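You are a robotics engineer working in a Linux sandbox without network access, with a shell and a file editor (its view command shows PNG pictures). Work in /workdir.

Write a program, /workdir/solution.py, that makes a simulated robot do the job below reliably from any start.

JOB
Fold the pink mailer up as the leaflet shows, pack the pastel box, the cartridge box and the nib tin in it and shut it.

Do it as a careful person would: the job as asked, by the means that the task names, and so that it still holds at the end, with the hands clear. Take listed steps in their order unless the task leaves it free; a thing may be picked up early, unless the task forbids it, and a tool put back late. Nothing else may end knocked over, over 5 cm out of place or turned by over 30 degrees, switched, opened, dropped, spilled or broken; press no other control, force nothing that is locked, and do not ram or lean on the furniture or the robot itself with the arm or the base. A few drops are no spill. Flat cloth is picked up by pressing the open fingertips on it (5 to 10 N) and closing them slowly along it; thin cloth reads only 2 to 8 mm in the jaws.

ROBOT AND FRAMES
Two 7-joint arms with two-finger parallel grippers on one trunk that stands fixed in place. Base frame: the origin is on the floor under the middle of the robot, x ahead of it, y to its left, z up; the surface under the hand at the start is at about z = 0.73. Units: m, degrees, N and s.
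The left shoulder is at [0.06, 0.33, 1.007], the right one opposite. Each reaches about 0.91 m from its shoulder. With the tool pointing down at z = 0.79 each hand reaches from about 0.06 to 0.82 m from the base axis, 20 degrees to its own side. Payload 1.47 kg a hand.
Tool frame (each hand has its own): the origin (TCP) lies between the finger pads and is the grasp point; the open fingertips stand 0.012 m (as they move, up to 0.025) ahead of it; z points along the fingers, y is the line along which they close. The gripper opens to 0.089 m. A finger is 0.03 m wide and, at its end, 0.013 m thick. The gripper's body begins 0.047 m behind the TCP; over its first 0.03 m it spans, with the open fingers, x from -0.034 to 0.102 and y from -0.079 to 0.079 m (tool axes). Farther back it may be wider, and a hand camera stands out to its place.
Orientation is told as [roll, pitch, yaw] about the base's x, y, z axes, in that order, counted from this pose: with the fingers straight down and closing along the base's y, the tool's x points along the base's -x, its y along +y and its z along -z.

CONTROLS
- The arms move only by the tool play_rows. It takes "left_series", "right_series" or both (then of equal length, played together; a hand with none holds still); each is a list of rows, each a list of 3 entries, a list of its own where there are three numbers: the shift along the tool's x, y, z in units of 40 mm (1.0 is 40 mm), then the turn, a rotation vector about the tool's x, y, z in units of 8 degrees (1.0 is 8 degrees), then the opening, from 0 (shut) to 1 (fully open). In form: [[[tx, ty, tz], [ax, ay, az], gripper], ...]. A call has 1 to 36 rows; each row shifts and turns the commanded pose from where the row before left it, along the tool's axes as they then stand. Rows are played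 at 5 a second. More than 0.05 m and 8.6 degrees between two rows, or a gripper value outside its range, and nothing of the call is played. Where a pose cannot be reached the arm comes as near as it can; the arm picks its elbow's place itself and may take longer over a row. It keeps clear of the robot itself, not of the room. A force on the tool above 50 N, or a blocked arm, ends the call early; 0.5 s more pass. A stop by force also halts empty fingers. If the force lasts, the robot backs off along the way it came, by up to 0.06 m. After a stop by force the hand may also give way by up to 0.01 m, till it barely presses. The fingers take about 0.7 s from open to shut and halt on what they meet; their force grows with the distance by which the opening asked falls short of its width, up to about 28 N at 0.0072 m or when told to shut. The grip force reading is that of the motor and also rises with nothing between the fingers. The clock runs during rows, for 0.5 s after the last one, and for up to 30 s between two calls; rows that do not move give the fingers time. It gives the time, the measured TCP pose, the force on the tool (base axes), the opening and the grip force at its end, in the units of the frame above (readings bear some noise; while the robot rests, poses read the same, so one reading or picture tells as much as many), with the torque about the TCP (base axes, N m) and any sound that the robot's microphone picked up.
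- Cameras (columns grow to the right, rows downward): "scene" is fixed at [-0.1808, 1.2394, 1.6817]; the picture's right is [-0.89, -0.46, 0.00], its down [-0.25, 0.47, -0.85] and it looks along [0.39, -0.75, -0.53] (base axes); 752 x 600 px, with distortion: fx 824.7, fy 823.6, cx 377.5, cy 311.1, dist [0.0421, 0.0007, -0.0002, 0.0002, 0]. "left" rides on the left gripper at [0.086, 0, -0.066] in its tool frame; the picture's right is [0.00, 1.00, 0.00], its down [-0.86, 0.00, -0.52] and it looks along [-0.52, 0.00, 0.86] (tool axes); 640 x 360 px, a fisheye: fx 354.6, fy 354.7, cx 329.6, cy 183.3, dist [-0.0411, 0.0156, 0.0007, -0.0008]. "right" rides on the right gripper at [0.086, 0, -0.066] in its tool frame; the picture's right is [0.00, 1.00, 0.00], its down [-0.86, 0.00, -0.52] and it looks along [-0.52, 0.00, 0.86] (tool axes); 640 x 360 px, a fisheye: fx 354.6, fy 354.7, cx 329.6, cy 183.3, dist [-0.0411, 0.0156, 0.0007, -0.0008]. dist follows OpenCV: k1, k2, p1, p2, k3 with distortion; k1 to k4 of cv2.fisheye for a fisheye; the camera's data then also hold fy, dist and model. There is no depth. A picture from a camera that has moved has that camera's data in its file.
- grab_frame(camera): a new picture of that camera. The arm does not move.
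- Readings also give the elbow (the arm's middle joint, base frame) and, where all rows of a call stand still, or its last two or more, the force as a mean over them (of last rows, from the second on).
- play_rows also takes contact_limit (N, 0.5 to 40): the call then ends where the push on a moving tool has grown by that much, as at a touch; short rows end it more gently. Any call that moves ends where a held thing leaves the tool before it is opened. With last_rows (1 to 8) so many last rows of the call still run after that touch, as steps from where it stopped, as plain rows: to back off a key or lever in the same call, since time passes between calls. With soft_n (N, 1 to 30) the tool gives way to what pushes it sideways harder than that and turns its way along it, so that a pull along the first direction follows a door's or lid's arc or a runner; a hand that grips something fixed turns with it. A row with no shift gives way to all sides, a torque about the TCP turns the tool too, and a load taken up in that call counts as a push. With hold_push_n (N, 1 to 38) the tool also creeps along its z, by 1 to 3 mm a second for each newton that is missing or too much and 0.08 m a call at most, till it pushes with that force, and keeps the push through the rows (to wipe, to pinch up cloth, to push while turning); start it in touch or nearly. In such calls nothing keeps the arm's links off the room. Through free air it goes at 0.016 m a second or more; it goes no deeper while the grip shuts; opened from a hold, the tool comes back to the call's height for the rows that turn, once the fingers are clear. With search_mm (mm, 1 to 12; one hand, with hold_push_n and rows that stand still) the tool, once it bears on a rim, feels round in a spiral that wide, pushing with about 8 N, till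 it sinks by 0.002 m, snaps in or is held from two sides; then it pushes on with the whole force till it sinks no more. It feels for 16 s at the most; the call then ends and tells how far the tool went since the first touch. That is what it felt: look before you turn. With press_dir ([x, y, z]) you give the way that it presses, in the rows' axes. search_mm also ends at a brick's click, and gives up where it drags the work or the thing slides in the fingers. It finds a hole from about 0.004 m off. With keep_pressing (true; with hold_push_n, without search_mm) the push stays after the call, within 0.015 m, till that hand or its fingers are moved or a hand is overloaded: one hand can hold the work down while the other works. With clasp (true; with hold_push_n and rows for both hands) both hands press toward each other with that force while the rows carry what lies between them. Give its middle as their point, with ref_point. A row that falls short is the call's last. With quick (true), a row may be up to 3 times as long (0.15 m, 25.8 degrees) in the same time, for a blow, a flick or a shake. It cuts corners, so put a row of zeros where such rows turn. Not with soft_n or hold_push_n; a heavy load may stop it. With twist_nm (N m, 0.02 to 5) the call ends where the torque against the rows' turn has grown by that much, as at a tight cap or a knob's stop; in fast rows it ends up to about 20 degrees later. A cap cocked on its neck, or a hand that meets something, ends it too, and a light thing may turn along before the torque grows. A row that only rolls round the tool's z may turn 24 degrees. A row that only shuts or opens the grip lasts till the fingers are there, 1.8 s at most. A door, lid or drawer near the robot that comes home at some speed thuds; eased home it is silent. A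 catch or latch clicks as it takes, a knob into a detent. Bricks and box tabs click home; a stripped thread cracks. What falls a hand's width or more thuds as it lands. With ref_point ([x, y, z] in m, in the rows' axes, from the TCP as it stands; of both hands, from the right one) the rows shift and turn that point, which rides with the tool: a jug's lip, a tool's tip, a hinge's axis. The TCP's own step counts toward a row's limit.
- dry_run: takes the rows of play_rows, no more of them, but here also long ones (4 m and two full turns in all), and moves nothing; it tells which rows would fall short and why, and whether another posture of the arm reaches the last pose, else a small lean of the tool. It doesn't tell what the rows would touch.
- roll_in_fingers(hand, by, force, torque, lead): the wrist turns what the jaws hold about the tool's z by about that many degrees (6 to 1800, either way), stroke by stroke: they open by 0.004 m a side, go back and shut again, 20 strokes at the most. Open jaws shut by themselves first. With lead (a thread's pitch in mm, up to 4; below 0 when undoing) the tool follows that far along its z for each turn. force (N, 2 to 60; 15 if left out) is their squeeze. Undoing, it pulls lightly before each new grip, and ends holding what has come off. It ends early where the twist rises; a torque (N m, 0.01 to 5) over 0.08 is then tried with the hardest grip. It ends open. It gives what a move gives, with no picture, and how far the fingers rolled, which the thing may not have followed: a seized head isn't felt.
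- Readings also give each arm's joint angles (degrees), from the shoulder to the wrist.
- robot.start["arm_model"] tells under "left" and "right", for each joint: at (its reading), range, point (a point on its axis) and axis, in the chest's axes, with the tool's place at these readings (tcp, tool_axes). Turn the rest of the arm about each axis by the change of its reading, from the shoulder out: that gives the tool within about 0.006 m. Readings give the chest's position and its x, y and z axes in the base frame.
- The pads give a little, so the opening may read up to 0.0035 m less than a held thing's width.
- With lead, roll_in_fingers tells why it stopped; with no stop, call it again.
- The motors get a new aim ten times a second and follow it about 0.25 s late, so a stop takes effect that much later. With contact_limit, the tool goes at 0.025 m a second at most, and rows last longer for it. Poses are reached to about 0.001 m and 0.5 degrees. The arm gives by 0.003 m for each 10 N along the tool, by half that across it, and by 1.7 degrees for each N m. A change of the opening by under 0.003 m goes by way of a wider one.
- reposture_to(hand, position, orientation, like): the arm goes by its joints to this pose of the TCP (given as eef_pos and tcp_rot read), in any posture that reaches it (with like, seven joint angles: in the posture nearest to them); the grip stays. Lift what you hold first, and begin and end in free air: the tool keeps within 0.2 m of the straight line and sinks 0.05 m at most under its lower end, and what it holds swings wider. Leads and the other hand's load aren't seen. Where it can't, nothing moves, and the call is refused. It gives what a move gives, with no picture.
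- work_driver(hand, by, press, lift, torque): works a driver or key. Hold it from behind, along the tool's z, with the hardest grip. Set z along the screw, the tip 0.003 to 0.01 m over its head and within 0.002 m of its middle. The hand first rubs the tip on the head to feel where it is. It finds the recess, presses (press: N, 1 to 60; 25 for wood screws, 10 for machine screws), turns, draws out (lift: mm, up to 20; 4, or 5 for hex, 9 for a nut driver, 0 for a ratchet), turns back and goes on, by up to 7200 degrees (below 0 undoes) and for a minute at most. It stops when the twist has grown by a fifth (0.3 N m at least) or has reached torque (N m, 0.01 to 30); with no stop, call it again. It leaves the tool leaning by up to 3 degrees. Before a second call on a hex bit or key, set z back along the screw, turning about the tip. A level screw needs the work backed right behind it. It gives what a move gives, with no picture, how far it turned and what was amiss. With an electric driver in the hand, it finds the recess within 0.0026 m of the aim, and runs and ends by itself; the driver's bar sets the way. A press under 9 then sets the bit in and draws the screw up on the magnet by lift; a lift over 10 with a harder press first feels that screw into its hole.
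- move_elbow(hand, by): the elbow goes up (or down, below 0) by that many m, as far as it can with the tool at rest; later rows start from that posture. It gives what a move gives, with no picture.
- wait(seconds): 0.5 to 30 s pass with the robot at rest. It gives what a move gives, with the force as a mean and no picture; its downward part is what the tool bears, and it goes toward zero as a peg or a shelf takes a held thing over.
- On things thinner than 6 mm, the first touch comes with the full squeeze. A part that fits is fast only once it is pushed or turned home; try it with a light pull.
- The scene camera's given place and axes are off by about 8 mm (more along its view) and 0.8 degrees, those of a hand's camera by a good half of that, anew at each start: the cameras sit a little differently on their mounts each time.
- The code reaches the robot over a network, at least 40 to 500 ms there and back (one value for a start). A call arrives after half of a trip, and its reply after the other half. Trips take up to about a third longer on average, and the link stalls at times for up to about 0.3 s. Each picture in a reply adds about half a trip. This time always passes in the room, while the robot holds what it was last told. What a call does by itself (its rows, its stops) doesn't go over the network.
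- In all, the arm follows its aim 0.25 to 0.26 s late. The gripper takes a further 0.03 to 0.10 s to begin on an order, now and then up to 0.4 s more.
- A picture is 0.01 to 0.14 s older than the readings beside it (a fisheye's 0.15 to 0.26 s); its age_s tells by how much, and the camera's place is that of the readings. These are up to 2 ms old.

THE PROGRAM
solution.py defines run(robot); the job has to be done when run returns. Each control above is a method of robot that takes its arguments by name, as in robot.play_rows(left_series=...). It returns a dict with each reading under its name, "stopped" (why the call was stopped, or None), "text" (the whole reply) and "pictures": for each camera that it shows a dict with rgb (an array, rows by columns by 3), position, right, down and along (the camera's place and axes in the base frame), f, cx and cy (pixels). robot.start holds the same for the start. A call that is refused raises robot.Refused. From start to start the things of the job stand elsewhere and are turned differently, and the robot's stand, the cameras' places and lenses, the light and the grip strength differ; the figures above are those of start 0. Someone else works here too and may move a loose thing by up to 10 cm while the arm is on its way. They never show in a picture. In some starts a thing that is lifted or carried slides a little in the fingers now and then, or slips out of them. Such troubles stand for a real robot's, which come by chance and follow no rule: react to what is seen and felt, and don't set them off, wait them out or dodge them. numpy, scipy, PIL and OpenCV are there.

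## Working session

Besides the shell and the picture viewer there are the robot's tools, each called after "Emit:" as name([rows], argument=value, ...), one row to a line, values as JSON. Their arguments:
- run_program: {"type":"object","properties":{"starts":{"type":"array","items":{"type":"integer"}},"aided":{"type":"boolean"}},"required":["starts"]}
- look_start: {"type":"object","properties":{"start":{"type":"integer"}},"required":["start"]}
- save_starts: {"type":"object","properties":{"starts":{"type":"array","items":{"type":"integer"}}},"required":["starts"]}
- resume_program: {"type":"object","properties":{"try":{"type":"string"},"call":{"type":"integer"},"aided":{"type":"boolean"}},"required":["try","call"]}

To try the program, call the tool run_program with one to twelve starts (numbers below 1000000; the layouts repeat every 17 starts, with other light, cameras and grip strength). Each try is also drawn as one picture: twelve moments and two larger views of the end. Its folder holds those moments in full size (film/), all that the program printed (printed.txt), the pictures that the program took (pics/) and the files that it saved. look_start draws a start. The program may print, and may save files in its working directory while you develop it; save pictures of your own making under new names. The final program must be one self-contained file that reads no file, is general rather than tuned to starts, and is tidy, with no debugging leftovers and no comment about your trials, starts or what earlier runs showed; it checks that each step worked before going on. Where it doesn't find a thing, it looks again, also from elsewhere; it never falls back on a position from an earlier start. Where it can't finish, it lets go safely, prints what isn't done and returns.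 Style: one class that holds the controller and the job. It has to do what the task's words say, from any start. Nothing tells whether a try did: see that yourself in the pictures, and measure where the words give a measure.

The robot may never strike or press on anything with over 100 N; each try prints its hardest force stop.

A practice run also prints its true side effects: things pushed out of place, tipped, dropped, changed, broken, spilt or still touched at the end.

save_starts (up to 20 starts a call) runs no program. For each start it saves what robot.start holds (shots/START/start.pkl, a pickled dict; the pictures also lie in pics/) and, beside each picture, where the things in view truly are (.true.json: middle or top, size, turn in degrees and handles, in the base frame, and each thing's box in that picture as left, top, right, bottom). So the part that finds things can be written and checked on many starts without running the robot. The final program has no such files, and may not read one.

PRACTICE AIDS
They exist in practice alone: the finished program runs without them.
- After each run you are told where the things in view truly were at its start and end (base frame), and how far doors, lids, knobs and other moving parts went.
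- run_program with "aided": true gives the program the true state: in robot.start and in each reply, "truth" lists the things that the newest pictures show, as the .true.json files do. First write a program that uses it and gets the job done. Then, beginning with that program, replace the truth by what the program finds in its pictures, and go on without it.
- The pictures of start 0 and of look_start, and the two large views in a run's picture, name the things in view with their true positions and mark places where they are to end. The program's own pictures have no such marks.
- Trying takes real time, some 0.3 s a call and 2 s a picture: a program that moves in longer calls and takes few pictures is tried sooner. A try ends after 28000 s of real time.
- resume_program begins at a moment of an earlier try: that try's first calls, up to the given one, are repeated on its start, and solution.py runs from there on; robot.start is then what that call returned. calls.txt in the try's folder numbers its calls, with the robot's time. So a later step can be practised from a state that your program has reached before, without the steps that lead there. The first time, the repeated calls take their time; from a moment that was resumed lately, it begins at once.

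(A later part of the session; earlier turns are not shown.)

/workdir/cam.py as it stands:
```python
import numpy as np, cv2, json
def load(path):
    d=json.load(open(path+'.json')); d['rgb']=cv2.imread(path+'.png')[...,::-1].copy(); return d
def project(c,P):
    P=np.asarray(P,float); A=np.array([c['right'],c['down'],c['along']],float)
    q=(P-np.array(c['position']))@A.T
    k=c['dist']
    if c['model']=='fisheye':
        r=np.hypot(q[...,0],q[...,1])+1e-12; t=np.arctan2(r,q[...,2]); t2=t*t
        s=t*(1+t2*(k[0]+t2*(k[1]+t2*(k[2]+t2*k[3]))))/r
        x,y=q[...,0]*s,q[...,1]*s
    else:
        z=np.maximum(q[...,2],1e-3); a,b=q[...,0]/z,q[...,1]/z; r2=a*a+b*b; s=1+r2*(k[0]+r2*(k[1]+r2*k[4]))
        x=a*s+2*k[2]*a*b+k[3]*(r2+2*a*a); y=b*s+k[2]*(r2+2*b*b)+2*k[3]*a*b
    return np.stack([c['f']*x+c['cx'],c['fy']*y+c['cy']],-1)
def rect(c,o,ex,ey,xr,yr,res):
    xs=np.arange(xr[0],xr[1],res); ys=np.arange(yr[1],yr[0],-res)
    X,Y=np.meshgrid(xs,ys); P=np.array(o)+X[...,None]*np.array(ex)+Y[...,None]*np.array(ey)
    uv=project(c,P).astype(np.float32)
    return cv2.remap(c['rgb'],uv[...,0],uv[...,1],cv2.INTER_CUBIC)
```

```bash
cd /workdir; sed -n 830,1232p job.py
```

```text
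            crowded = (self.clearance(lens) < 10) & (cos(camera) > 0.3) | (lens.real < 200)
            return abs(wrap(camera[half] - outward)) + 200 * crowded.any()
        cameras = np.degrees(np.r_[yaws[0], yaws]) + min((0, 180), key=awkward)
        poses = [stance(self.table, (z.real, z.imag, 0), camera) for z, camera in zip(track, cameras)]
        self.fly(hand, shifted(poses[0], 20 * UP), 100, cameras[half] - cameras[0])
        self.move(hand, *self.land(hand, poses[0], 3))
        self.press(hand, -UP, 6)
        sunk = self.aim[hand].p - poses[0].p
        self.move(hand, *(shifted(pose, sunk, 6.5) for pose in poses[1:]))
        away = -6 * inward * np.exp(1j * yaws[-1])
        self.move(hand, shifted(poses[-1], vec(away.real, away.imag, 0), 4), shifted(poses[-1], vec(away.real, away.imag, 25)))
        yaw = yaws[-1]
        origin = middles[-1] - BALANCE * np.exp(1j * yaw)
        self.box = inner(self.table, origin.real, origin.imag, np.degrees(yaw))

    # Folding

    def half(self, hand):
        """The mailer's frame, mirrored so that +x is this hand's side."""
        return Frame(self.box.origin, self.box.axes @ np.diag([SIDE[hand], 1, 1]))

    def meet_edge(self, hand, pose, outward, newtons, height, on_table=True):
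        """Brings a finger down beside a flat flap and leans it on the flap's edge; gives the aim's offset."""
        beside = shifted(pose, 8 * outward)
        self.fly(hand, shifted(beside, 20 * UP), height)
        self.move(hand, *self.land(hand, beside, 1), rest=2)
        self.move(hand, shifted(self.aim[hand], -6 * outward, 4), shifted(self.aim[hand], -11 * outward, 2), rest=2)
        for _ in range(5):
            felt = self.force(hand)
            rise = np.clip((felt[2] - 2.5) / 6, -1, 1) * on_table
            advance = np.clip((newtons - felt @ outward) / 1.8, -3, 5)
            if abs(rise) < 0.35 and abs(advance) < 0.8:
                break
            self.move(hand, shifted(self.aim[hand], rise * UP - advance * outward, 2), rest=2)
        return (self.aim[hand].p - pose.p) @ outward, (self.aim[hand].p - pose.p)[2]

    def pin_floor(self, hand, y=-8, forward=0, x=45, lean=24):
        self.hold(hand, stance(self.half(hand), (x, y, CARD), 0, (lean, -forward), 12), 110)

    def let_go(self, hand):
        """Takes a pinning finger off the card and the hand out of the way."""
        pose = self.measured(hand)._replace(gap=self.aim[hand].gap)
        self.move(hand, shifted(pose, 3 * UP, 4), shifted(pose, 70 * UP))
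        self.busy.discard(hand)

    def aside(self, hand):
        self.fly(hand, stance(self.half(hand), (240, 0, 170), 0, gap=self.aim[hand].gap), 110)

    def raise_front(self, hand):
        hinge = inner(self.half(hand), 30, -49, -90)

        def pad(angle, depth, length=55):
            lean = np.interp(angle, (20, 70), (8, 3))
            x, _, z = on_flap(angle, length, depth)
            return stance(hinge, (x, 0, z), 90, (lean, 0), OPEN, (OPEN / 2, 0), 14)
        short, _ = self.meet_edge(hand, pad(0, 6), hinge.axes[:, 0], 5, 100, False)
        self.move(hand, *(pad(angle, 7, 55 + short) for angle in (3, 8, 15, 23, 32)), pad(45, 7, 55 + short / 2),
                  pad(58, 7), pad(70, 8), pad(80, 10), *(pad(angle, 11) for angle in range(90, 151, 10)),
                  shifted(pad(150, 11), hinge.axes @ vec(-2, 0, -5), 4), rest=2)
        self.move(hand, *(pad(angle, 11) for angle in (140, 120, 100, 80)), pad(65, 5), shifted(pad(65, 0), 30 * UP))

    def pinch_ear(self, hand):
        """Lifts a back ear by its edge and takes it between the fingers; gives the grip's pose."""
        hinge = inner(self.half(hand), 85, 71, 0)

        def pad(angle, depth, gap=56, back=0, length=45):
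            return stance(hinge, on_flap(angle, length, depth), 90, (gap / 16, back), gap, (gap / 2, 0), 14)
        short, low = self.meet_edge(hand, pad(0, CARD / 2), hinge.axes[:, 0], 7, 100)
        self.move(hand, *(pad(angle, CARD / 2 - low, length=45 + short) for angle in (1, 3, 6, 10, 15, 20, 26, 32, 39, 46)),
                  pad(58, 3, length=45 + short / 2), pad(70, 4), pad(80, 12), pad(88, 22, back=15), pad(88, 26, back=30))
        grip = stance(hinge, (0, 0, 20), 90, (0, 30))
        self.move(hand, *(pad(88, 26, gap, 30) for gap in (40, 25, 12)), grip, rest=4)
        return grip

    def crank_back(self, hand, grip):
        """Folds the back wall well past square by its ear, which is swung out of the floor's way meanwhile."""
        hinge, crease = inner(self.half(hand), 85, 71, 0), inner(self.half(hand), 85, 49, 90)

        def through(*stops):
            wall, ear = np.array(stops).T
            marks = np.r_[0, np.cumsum(np.hypot(np.diff(wall), np.diff(ear)))]
            steps = np.linspace(0, marks[-1], int(marks[-1] // 7) + 2)[1:]
            return [swung(swung(grip, hinge, np.interp(step, marks, ear) - 90), crease, np.interp(step, marks, wall))
                    for step in steps]
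        self.move(hand, *through((0, 90), (45, 90), (70, 50), (85, 0), (100, -22), (125, -32), (157, -37)), swing=7.5, rest=1)
        self.move(hand, *through((157, -37), (125, -30), (106, -12)), swing=7.5)
        loose = self.aim[hand]._replace(gap=30)
        clear = shifted(loose, -50 * loose.R[:, 2])
        self.move(hand, loose, loose, loose, clear, shifted(clear, self.half(hand).axes @ vec(70, 0, 190), 45))
        self.home(hand, stance(self.half(hand), (250, 0, 230), 0, gap=30))

    def slide_box(self, hand, goal):
        """Drags the box by its front wall to another place."""
        def grip(frame, gap, z=22):
            return stance(frame, (30 * SIDE[hand], -49, z), 90 - 90 * SIDE[hand], gap=gap, step=14)
        self.fly(hand, shifted(grip(self.box, 50, 70), -6 * self.box.axes[:, 1]), 110)
        self.move(hand, grip(self.box, 50), grip(self.box, 20), grip(self.box, 0), rest=4)
        self.move(hand, grip(goal, 0), rest=2)
        self.move(hand, grip(goal, 44), grip(goal, 44), grip(goal, 44), grip(goal, 44, 90))
        self.box = goal

    def fold_back_ear(self, hand):
        """Swings a back ear in till it nearly lies on its wall."""
        def finger(x, y, z=15):
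            return stance(self.half(hand), (x + 14, y, z), 0, (24, np.interp(y, (34, 60), (-12, 0))), step=14)
        self.fly(hand, finger(150, 76, 24), 110)
        sweep = [finger(*stop) for stop in ((118, 76), (118, 58), (114, 42), (105, 31), (93, 23), (80, 18), (68, 21), (59, 28), (55, 34))]
        self.move(hand, *sweep, rest=2)
        self.move(hand, finger(62, 18), finger(80, 8), finger(110, 8), finger(140, 0, 30))

    def fold_front_ear(self, hand):
        """Swings a front ear in with one finger, while the other backs its wall."""
        half = self.half(hand)

        def jaws(x, inside, outside, z=22):
            return stance(half, (85 + x, -49 - (inside + outside) / 2, z), 0, gap=outside - inside, step=14)
        self.fly(hand, jaws(33, 47, 97, 50), 100)
        self.move(hand, *(jaws(*stop) for stop in ((33, 47, 97), (33, 5, 55), (31, -12, 38), (22, -24, 26), (5, -27, 23),
                                                   (-10, -24, 10), (-20, -17, 3), (-24, -10, 1))), rest=3)
        self.move(hand, *(jaws(*stop) for stop in ((-20, -19, 1), (-8, -26, 1), (8, -28, 2), (25, -28, 6), (50, -28, 10))))

    def raise_side(self, hand):
        """Stands the inner wall up by its edge, then lifts the outer wall by the fold between the two."""
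        half = self.half(hand)
        top, foot, inward = inner(half, 146.5, -5, 0), inner(half, 88, -5, 0), -half.axes[:, 0]
        arc = (1, 3, 6, 10, 15, 20, 26, 32, 39, 46)

        def finger(hinge, spot, lean=0, step=12):
            return stance(hinge, spot, 0, (lean, 0), 0, (-15, 0), step)
        short, low = self.meet_edge(hand, finger(top, on_flap(0, 59, CARD / 2)), -inward, 9, 110)
        self.move(hand, *(finger(top, on_flap(angle, 59 + short, CARD / 2 - low)) for angle in arc),
                  *(finger(top, on_flap(*stop)) for stop in ((58, 56, 4), (70, 57, 14), (80, 57, 30))),
                  finger(foot, (68, 0, 8)), finger(foot, (68, 0, low + 1), step=2.5), finger(foot, (59, 0, low + 1), step=3), rest=1)
        self.press(hand, inward, 10, 0.45, 6)
        reach = (foot.origin - tip(self.aim[hand])) @ inward - 15
        self.move(hand, *(finger(foot, on_flap(angle, reach, CARD / 2 - low)) for angle in arc),
                  *(finger(foot, on_flap(*stop)) for stop in ((56, 55, 4), (66, 56, 7), (76, 56, 10), (84, 56, 12))), rest=1)
        self.move(hand, finger(half, (165, -5, 42), step=20), finger(half, (215, -15, 110), step=40))

    def clamp_ears(self, hand):
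        """Pinches both ears of a side, which holds the box with its front and back walls nearly upright.

        Each wall is first swung square by its ear and let go, so that both spring back to the same lean.
        """
        half = self.half(hand)

        def jaws(y, z, gap, step=14):
            return stance(half, (86, y, z), -90, (0, -6 - 0.3 * y), gap, step=step)
        self.fly(hand, shifted(jaws(20, 100, 34), 110 * half.axes[:, 0]), 110)
        self.move(hand, jaws(16, 75, 34, 35), jaws(16, 40, 34))
        for wall, swing in ((1, 18), (-1, 10)):
            crease = inner(half, 86, 49 * wall, 90 * wall)
            start, end = (swung(jaws(20 * wall, 22, 0), crease, angle) for angle in (-swing, 0))
            self.move(hand, start._replace(gap=22), start._replace(gap=12), *[start] * 3, end, end, *[end._replace(gap=16)] * 3)
        self.move(hand, jaws(0, 23, 16), jaws(0, 23, 0), rest=3)
        grip = self.measured(hand)
        self.move(hand, shifted(self.aim[hand], -8 * UP, 2), rest=2)
        for _ in range(4):
            missing = 4.5 - (grip.p - self.measured(hand).p)[2]
            if missing < 0.8:
                break
            self.move(hand, shifted(self.aim[hand], -UP * min(3, missing), 2), rest=2)
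        self.move(hand, shifted(self.measured(hand)._replace(gap=0), -4 * UP, 3), rest=1)

    def unclamp(self, hand):
        pose = self.measured(hand)._replace(gap=24)
        self.move(hand, pose._replace(gap=0, step=4), pose, pose, pose, shifted(pose, 70 * UP),
                  shifted(pose, self.half(hand).axes @ vec(110, 0, 100), 40))

    def jaws(self, hand, x, y, z, gap, lean=0, step=10):
        """The slanted jaws over a side wall, told by the inner fingertip."""
        half = self.half(hand)
        pose = stance(half, (x, y, z), 90, (0, -np.interp(lean, (0, 20), (42, 36))), gap, (-gap / 2, 0))
        return swung(pose, Frame(point(half, x, y, z), half.axes), -lean, step)

    def astride(self, hand, z, gap, step=10):
        return self.jaws(hand, 85.5 - gap / 2, 28, z, gap, step=step)

    def roll_side(self, hand):
        """Sweeps the inner wall over with one finger, while the other comes down behind the outer wall."""
        self.fly(hand, self.jaws(hand, 180, 4, 76, 54, 32), 110)
        sweep = ((140, 4, 76, 54, 32), (112, 4, 84, 54, 32), (68, 4, 86, 54, 32), (53, 4, 72, 50, 22), (50, 6, 56, 45, 10),
                 (51, 12, 46, 40))
        self.move(hand, *(self.jaws(hand, *stop) for stop in sweep), rest=1)

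    def latch_side(self, hand):
        """Squeezes both walls upright, then presses on the fold with the palm till the tab snaps into its slot."""
        half = self.half(hand)
        self.move(hand, *(self.jaws(hand, 91 - gap, 28, 29, gap) for gap in (29, 24, 20, 16)), self.astride(hand, 29, 11),
                  self.astride(hand, 29, 2), rest=3)
        self.move(hand, *[self.astride(hand, 29, 8.5)] * 3)
        for z in (13, 10, 7, 4, 2):
            self.move(hand, self.jaws(hand, 80, 28, z, 8.5, step=2.5), rest=1)
            if 'click' in self.reply['text'] or self.force(hand)[2] > 36:
                break
        self.move(hand, self.astride(hand, 22, 24), self.astride(hand, 30, 24), self.jaws(hand, 74, -10, 105, 24, step=25),
                  self.jaws(hand, 180, -20, 200, 24, step=45))
        self.home(hand, stance(half, (250, 0, 230), 0, gap=24))

    def hold_side(self, hand):
        """Holds the box by a finished side wall."""
        def jaws(z, gap, step=14):
            return stance(self.half(hand), (84.5, -22, z), -90, (0, -14), gap, step=step)
        self.fly(hand, shifted(jaws(100, 34), 110 * self.half(hand).axes[:, 0]), 110)
        self.move(hand, jaws(80, 34, 35), jaws(30, 34), jaws(30, 20), jaws(30, 0), rest=3)
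        self.move(hand, jaws(28, 0, 2))

    def lid(self, hand):
        """The frame of the standing lid: z runs up from the foot of the back wall, y points out of its back."""
        half = self.half(hand)
        return Frame(point(half, 0, 49, CARD / 2), half.axes @ turn((1, 0, 0), -self.lid_lean))

    def from_side(self, hand, camera):
        """Lays the tool over, beside the lid."""
        self.home(hand, stance(self.half(hand), (240, 40, 230), camera))
        self.move(hand, stance(self.lid(hand), (170, 0, 180), camera, (78, 0), 44), swing=12, quick=True)

    def fold_tuck(self, hand):
        """Rolls the tuck flap over by its side edge: not far, since its spring is what holds the lid shut."""
        lid = self.lid(hand)
        crease = Frame(point(lid, 0, CARD / 2, 149.5), lid.axes[:, [2, 0, 1]] * (1, 1, -1))

        def jaws(x, gap, angle):
            return swung(stance(lid, (x, 0, 176.5), 0, (78, 0), gap), crease, angle)
        self.move(hand, jaws(54, 44, 0), jaws(54, 20, 0), jaws(54, 0, 0), rest=3)
        self.move(hand, *(jaws(54, 0, angle) for angle in range(7, 113, 7)), swing=7.5, rest=1)
        self.move(hand, jaws(54, 0, 70), *[jaws(54, 24, 62)] * 2, jaws(135, 24, 62), swing=7.5)

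    def fold_wing(self, hand):
        """Sweeps a wing round with the front finger, then squeezes it flat against the lid."""
        lid = self.lid(hand)

        def jaws(x, y, gap=0, z=96):
            return stance(lid, (77.3 + x, y + 7 + gap / 2, z), 180, (78, 0), gap, step=10)
        self.move(hand, jaws(90, 10)._replace(step=25), jaws(34, 10)._replace(step=25))
        self.move(hand, *(jaws(*stop) for stop in ((33, -15), (29, -35), (20, -40), (10, -40), (8, -40, 20), (8, -40, 38), (-8, -40, 38),
                                                   (-22, -34, 30), (-30, -26, 21), (-30, -16, 10), (-30, -8.3))), rest=3)
        self.move(hand, jaws(-28, -24, 20), jaws(-10, -36, 32), jaws(30, -36, 32), jaws(90, -36, 32, 130)._replace(step=25))

    def stand_up(self, hand):
        self.move(hand, stance(self.lid(hand), (190, 0, 200), 180, (78, 0), self.aim[hand].gap))
        self.home(hand, stance(self.half(hand), (250, 0, 230), 0))

    def pin_side(self, hand):
        """Holds the box down by the top of a side wall, clear of the lid's way."""
        self.hold(hand, stance(self.half(hand), (88.5, 0, 57.5), 0, (20, 0), 56, (-9, 0)), 190, 26)

    def shut_lid(self, hand):
        """The back finger pushes the lid down; on the way the front one bends the tuck in past the front wall."""
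        half = self.half(hand)

        def on_lid(angle, off=0):
            return complex(48, 56.3) + complex(52.5, -CARD / 2 - off) * np.exp(1j * np.radians(90 + angle))

        def jaws(angle, lean, gap, off=0, step=8):
            back = on_lid(angle, off)
            return stance(half, (25, back.real, back.imag), 0, (-3, -lean), gap, (0, gap / 2), step)

        def astride(angle, fold):
            span = (42 + complex(28, -CARD / 2) * np.exp(1j * np.radians(fold)) + CARD / 2 * 1j) * np.exp(1j * np.radians(angle - 90))
            return jaws(angle, np.angle(span, True), abs(span))
        start = jaws(-6, -20, 86, 14)
        self.fly(hand, shifted(start, -60 * start.R[:, 2]), 210)
        self.move(hand, start._replace(step=20), *(jaws(angle, -20, 86) for angle in (-4, 10, 24, 36)), rest=1)
        self.move(hand, jaws(42, -28, 63), *(astride(*stop) for stop in ((44, 58), (45, 72), (46, 86), (48, 100), (52, 108))), rest=1)
        self.move(hand, astride(60, 110), astride(69, 110), rest=1)
        self.move(hand, jaws(71, 11, 50), jaws(76, 0, 58), jaws(84, -8, 62), jaws(90, -8, 62, step=4), rest=1)
        self.press(hand, -UP, 8)

        def front(y, z, step):
            return stance(half, (25, y, z), 0, (-3, -14), 62, (0, -31), step)
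        self.move(hand, jaws(90, -8, 62, 5, 4), front(-72, 60, 10), front(-70, 47, 6), front(-50.5, 47, 4), rest=1)
        self.move(hand, front(-62, 52, 6), front(-62, 130, 25))

    # The job

    def attempt(self, hand, action, creases, y=-70):
        """Repeats a fold till the pictures show each crease at its least angle or more."""
        for _ in range(3):
            action(hand)
            self.locate(hand, creases, y)
            if all(self.folds[name] >= least for name, least in creases.items()):
                return
        raise RuntimeError(f'the {" and the ".join(creases)} would not stay folded')

    def bring_box(self, x):
        goal = inner(self.table, x, self.bench.imag, -90)
        if np.linalg.norm(goal.origin - self.box.origin) > 25 or abs(wrap(azimuth(self.box.axes[:, 0]) + 90)) > 5:
            self.slide_box('right', goal)
            self.locate('right')

    def fold_walls(self):
        self.locate('right')
        self.pin_floor('left', 25, -5)
        self.locate('right')
        self.attempt('right', self.raise_front, {'front wall': 65})
        self.let_go('left')
        self.locate('left')
        self.bring_box(min(self.bench.real, self.edge + 160))
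        self.pin_floor('left', 25, -5)
        self.locate('right')
        grip = self.pinch_ear('right')
        self.let_go('left')
        self.hold('left', stance(self.half('left'), (172, 0, CARD), 0, (12, 0)), 110)
        self.crank_back('right', grip)
        self.folds.update({'back wall': 86, 'lid': 0, 'right back ear': 0})
        self.locate('right', ['back wall'])
        self.let_go('left')
        self.locate('left')
        self.bring_box(self.bench.real)

    def fold_ears(self):
        for hand in ('right', 'left'):
            self.pin_floor(OTHER[hand], x=45 if hand == 'right' else 32)
            self.locate(hand)
            self.fold_back_ear(hand)
            self.folds[hand + ' back ear'] = 90
            self.locate(hand)
            self.fold_front_ear(hand)
            self.folds[hand + ' front ear'] = 90
            self.locate(hand, y=40)
            if hand == 'right':
                self.let_go('left')
                self.locate('left')

    def fold_sides(self):
        self.raise_side('left')
        self.folds.update({'left outer wall': 46, 'left wall top': 38, 'left inner wall': 70})
        self.locate('left')
        self.roll_side('left')
        self.folds.update({'left outer wall': 80, 'left wall top': 75, 'left inner wall': 85})
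        self.let_go('right')
        self.locate('right')
        self.clamp_ears('right')
        self.latch_side('left')
        self.folds.update({'left outer wall': 90, 'left wall top': 83, 'left inner wall': 97})
        self.locate('left')
        self.unclamp('right')
        self.locate('right')
        self.pin_floor('left', x=28, lean=20)
        self.locate('right')
        self.raise_side('right')
        self.folds.update({'right outer wall': 46, 'right wall top': 38, 'right inner wall': 70})
        self.locate('right')
        self.roll_side('right')
        self.latch_side('right')
        self.folds.update({'right outer wall': 90, 'right wall top': 83, 'right inner wall': 97})
        self.locate('right')
        self.let_go('left')
        self.locate('left')

    def fold_lid_flaps(self):
        self.hold_side('right')
        self.locate('left')
        self.from_side('left', 0)
        self.fold_tuck('left')
        self.folds['tuck'] = 58
        self.move('left', *(stance(self.lid('left'), (170, 0, 170), camera, (78, 0), 24, step=40) for camera in (0, 90, 180)),
                  swing=20, quick=True)
        self.fold_wing('left')
        self.folds['left wing'] = 94
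        self.unclamp('right')
        self.stand_up('left')
        self.locate('left')
        self.hold_side('left')
        self.locate('right')
        self.from_side('right', 180)
        self.fold_wing('right')
        self.folds['right wing'] = 94
        self.unclamp('left')
        self.stand_up('right')
        self.locate('right')

    def pack(self):
        self.pin_side('right')
        self.locate('left')
        for name, first, last in (('pastel box', -14, -44.5), ('cartridge box', 20, 49.5), ('nib tin', 5, 5)):
            for _ in range(5):
                self.reckon_room(name)
                frame, grip, _ = self.packing_grip(name)
                if self.pick('left', name, frame, grip, 185):
                    break
            self.stow('left', THINGS[name], grip, first, last)
            del self.things[name]
            self.snap('left', stance(self.box, (0, -50, 130), -90), 130)
            self.locate('left')

    def shut(self):
        self.shut_lid('left')
        self.folds.update({'lid': 90, 'tuck': 88})
        self.locate('left')
        self.let_go('right')
        self.locate('right')

    def prepare(self):
        self.survey()
        self.choose_site()
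        self.clear_site()
        self.place_blank()
        self.calibrate(self.site, 220)

    def steps(self):
        return [self.prepare, self.fold_walls, self.fold_ears, self.fold_sides, self.fold_lid_flaps, self.pack, self.shut]
```

```bash
cd /workdir; cat dev.py; cat mont.py; cat off.py
```

```text
import os,sys,pickle,time,traceback
from job import *
np.set_printoptions(precision=1,suppress=True,linewidth=200)
PIV={'front wall':(0,-49),'back wall':(0,49),'right outer wall':(88,0),'left outer wall':(-88,0)}
FLATPIV={'lid':((0,104),['back wall']),'tuck':((0,198.5),['back wall','lid']),'right inner wall':((150,0),['right outer wall']),'left inner wall':((-150,0),['left outer wall'])}
def pl(b): return np.r_[b.origin[:2],azimuth(b.axes[:,0])]
def ab(k): return ''.join(w[0] for w in k.split()) if 'wing' not in k else k[0]+'wi'
def tidy(T): return {t['name'].replace('pink mailer ','').replace('lid wing','wing').replace('tuck flap','tuck'):t for t in T}
def true_box(t):
    m=t.get('pink mailer')
    if not m: return None
    A=[(0,0)];Bp=[m['centre'][:2]]
    for k,v in PIV.items():
        if k in t: A.append(v); Bp.append(t[k]['pivot'][:2])
    for k,(v,pre) in FLATPIV.items():
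        if k in t and all(p in t and abs(t[p]['now'])<4 for p in pre): A.append(v); Bp.append(t[k]['pivot'][:2])
    A=np.array(A,float); Bp=1000*np.array(Bp); a=A-A.mean(0); b=Bp-Bp.mean(0)
    y0=np.radians(m['yaw']); W=2*60**2
    yaw=np.degrees(np.arctan2((a[:,0]*b[:,1]-a[:,1]*b[:,0]).sum()+W*np.sin(y0),(a*b).sum()+W*np.cos(y0)))
    return Frame(vec(*(Bp.mean(0)-turn(UP,yaw)[:2,:2]@A.mean(0)),730),turn(UP,yaw))
def caller():
    f=sys._getframe(2); n=[]
    while f and len(n)<3:
        if f.f_code.co_name not in ('send','move','run','attempt','<module>','<listcomp>','<genexpr>','go','locate','snap','picture') and 'job' in f.f_code.co_filename: n.append('%s:%d'%(f.f_code.co_name,f.f_lineno))
        f=f.f_back
    return '<'.join(n[:2])
class Spy:
    def __init__(s,robot): s.r=robot; s.n=0; s.start=robot.start; s.Refused=robot.Refused; s.last=None
    def __getattr__(s,k):
        def call(**kw):
            s.n+=1; s.last=getattr(s.r,k)(**kw); return s.last
        return call
class Dev(MailerJob):
    OVERRIDE=True
    def __init__(s,robot):
        if 'left_eef_pos' not in robot.start: robot.start=robot.wait(seconds=0.5)
        super().__init__(Spy(robot)); s.stage=0; s.truth={}; s.looks=[]; s.wall=time.time()
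        best=None
        for f in os.listdir('/workdir/aims'):
            if not f.startswith('k'): continue
            v=np.array(f[1:-4].split('_'),float)
            d=np.abs(v[1:]-s.key()[1:]).max()+abs(v[0]-s.key()[0])*0.3
            if d<3 and (best is None or d<best[0]): best=(d,f)
        if best and s.reply['time']>0:
            s.__dict__.update(pickle.load(open('/workdir/aims/'+best[1],'rb'))); s.robot.n=s.calls; print('restored %.1f'%best[0],s.stage)
    def key(s): return np.r_[s.reply['time'],[1000*v for h in HANDS for v in s.reply[h+'_eef_pos']]]
    def say(s,*a): print(*a,file=open('log.txt','a'))
    def mark(s,tag):
        s.reply=s.robot.wait(seconds=0.5); s.calls=s.robot.n
        pickle.dump({k:v for k,v in s.__dict__.items() if k not in('robot','reply','looks','wall','debug','room')},open('/workdir/aims/k'+'_'.join('%.1f'%v for v in s.key())+'.pkl','wb'))
        s.say('MARK',tag,'call',s.robot.n,'t',s.reply['time'],'wall %.0f'%(time.time()-s.wall))
    def log(s,h,trouble=None):
        notes=' '.join(l for l in s.reply['text'].split('\n') if l and not l.startswith(('time','left_','right_','chest','left joints','right joints','stops so far')))
        c=caller()
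        if trouble or 'sound' in notes or 'click' in notes or 'heard' in notes: s.say('! ',s.robot.n,h,c,notes[:200])
        m=s.measured(h); a=s.aim[h]; F=s.box or s.table
        s.say(f'  {s.robot.n} {h[0]} t={s.reply["time"]:.0f} {c} tip={(tip(m)-F.origin)@F.axes} err={(m.p-a.p)@F.axes} F={s.force(h)@F.axes} gap={m.gap:.1f} q={[round(v) for v in s.reply[h+"_joint angles"]]} el={1000*s.reply[h+"_elbow"][2]:.0f} oF={s.force(OTHER[h])@F.axes}')
    def send(s,h,path,**kw):
        t=super().send(h,path,**kw); s.log(h,t); return t
    def home(s,h,p): super().home(h,p); s.log(h)
    def picture(s,h):
        p=super().picture(h); s.truth=tidy(s.robot.last.get('truth',[]))
        s.looks.append(dict(n=s.robot.n,hand=h,box=s.box,folds=dict(s.folds),mount=s.mount,wood=dict(s.wood),truth=s.truth,by=caller(),things=dict(s.things)))
        pickle.dump(s.looks,open('looks.pkl','wb')); return p
    def fit(s,sittings,*a,**kw):
        q=super().fit(sittings,*a,**kw); t=true_box(s.truth)
        e=np.r_[(s.box.origin-t.origin)@t.axes[:,:2],wrap(pl(s.box)[2]-pl(t)[2])] if t else None
        ang=' '.join('%s=%s/%s'%(ab(k),'%.0f'%s.folds[k] if k in s.folds else '','%.0f'%s.truth[k]['now'] if k in s.truth else '') for k in PANELS if k in s.folds or abs(s.truth.get(k,{}).get('now',0))>2)
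        s.say('SEE',s.robot.n,sittings[-1][1][-1].hand[0],caller(),pl(s.box),'err',e,'q=%.2f/%.1f'%q,ang)
        return q
    def locate(s,h,*a,**kw):
        try: super().locate(h,*a,**kw)
        except RuntimeError:
            if not(s.OVERRIDE and s.truth): raise
            s.say('!  LOST')
        t=true_box(s.truth)
        if s.OVERRIDE and t:
            if np.linalg.norm(s.box.origin-t.origin)>2.5 or abs(wrap(pl(s.box)[2]-pl(t)[2]))>1.5: s.say('!  OVERRIDE'); s.box=t
            for k,v in s.truth.items():
                if k in s.folds and abs(s.folds[k]-v['now'])>8: s.folds[k]=v['now']
    def find_thing(s,pictures,name):
        f=super().find_thing(pictures,name); t=s.truth.get(name)
        s.say('THING',s.robot.n,name,caller(),f and pl(f),'%.2f'%s.debug,t and (t['centre'],t['yaw'],t['tilt'])); return f
    def push_blank(s,*a):
        super().push_blank(*a); s.say('PUSH',a,pl(s.box))
    def go(s,until=99):
        S=s.steps()
        try:
            while s.stage<min(until,len(S)):
                S[s.stage](); s.stage+=1; s.mark('after '+S[s.stage-1].__name__)
            print('DONE',s.stage)
        except Exception as e:
            s.say('! ',traceback.format_exc()); print('FAILED',S[s.stage].__name__,repr(e)[:200]); s.robot.grab_frame(camera='scene')
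import sys,glob,cv2,numpy as np
def mont(fs,out='/workdir/v/b.png',cols=2,scale=1.0):
    ims=[cv2.imread(f) for f in fs]
    h=max(i.shape[0] for i in ims); w=max(i.shape[1] for i in ims)
    o=[]
    for f,i in zip(fs,ims):
        c=np.zeros((h,w,3),np.uint8); c[:i.shape[0],:i.shape[1]]=i
        cv2.putText(c,f.split('/')[-1][:-4],(4,16),0,0.55,(0,255,255),1,cv2.LINE_AA); o.append(c)
    while len(o)%cols: o.append(np.zeros((h,w,3),np.uint8))
    m=np.vstack([np.hstack(o[i:i+cols]) for i in range(0,len(o),cols)])
    if scale!=1: m=cv2.resize(m,None,fx=scale,fy=scale,interpolation=cv2.INTER_AREA if scale<1 else cv2.INTER_CUBIC)
    cv2.imwrite(out,m)
if __name__=='__main__':
    run=glob.glob('/workdir/runs/%03d_*'%int(sys.argv[1]))[0]
    pat=sys.argv[2] if len(sys.argv)>2 else '*'
    fs=sorted(sum([glob.glob(run+'/pics/'+p+'.png') for p in pat.split(',')],[]))
    fs=[f for f in fs if '/000_' not in f or pat!='*']
    mont(fs,cols=int(sys.argv[3]) if len(sys.argv)>3 else 2,scale=float(sys.argv[4]) if len(sys.argv)>4 else 1)
import glob,json,pickle,time,types
from job import *
import cam
np.set_printoptions(precision=1,suppress=True,linewidth=200)
def mk():
    return MailerJob(types.SimpleNamespace(start=pickle.load(open('/workdir/shots/0/start.pkl','rb'))))
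def pic(s,f): f=f[:-4] if f.endswith('.png') else f; return s.develop(f.split('_')[-1],cam.load(f))
def pl(b): return np.r_[b.origin[:2],azimuth(b.axes[:,0])]
def draw(s,p,f,box=None,folds=None):
    im=cv2.imread(f).copy(); fr=panel_frames(box or s.box,s.folds if folds is None else folds); K=2
    im=cv2.resize(im,None,fx=K,fy=K,interpolation=cv2.INTER_CUBIC)
    px=mark_pixels(p,s.mount[p.hand],fr)[0]
    for q in px: cv2.circle(im,tuple(np.int32((q+.5)*K*4-2)),3,(255,255,0),-1,16,2)
    m,n,o=match_edges(p,s.mount[p.hand],fr,8)
    for q,k,nn in zip(o,m,n): cv2.circle(im,tuple(np.int32((q+.5)*K*4-2)),6,(0,255,0) if abs((q-px[k])@nn)<2 else (0,0,255),-1,16,2)
    return im
```

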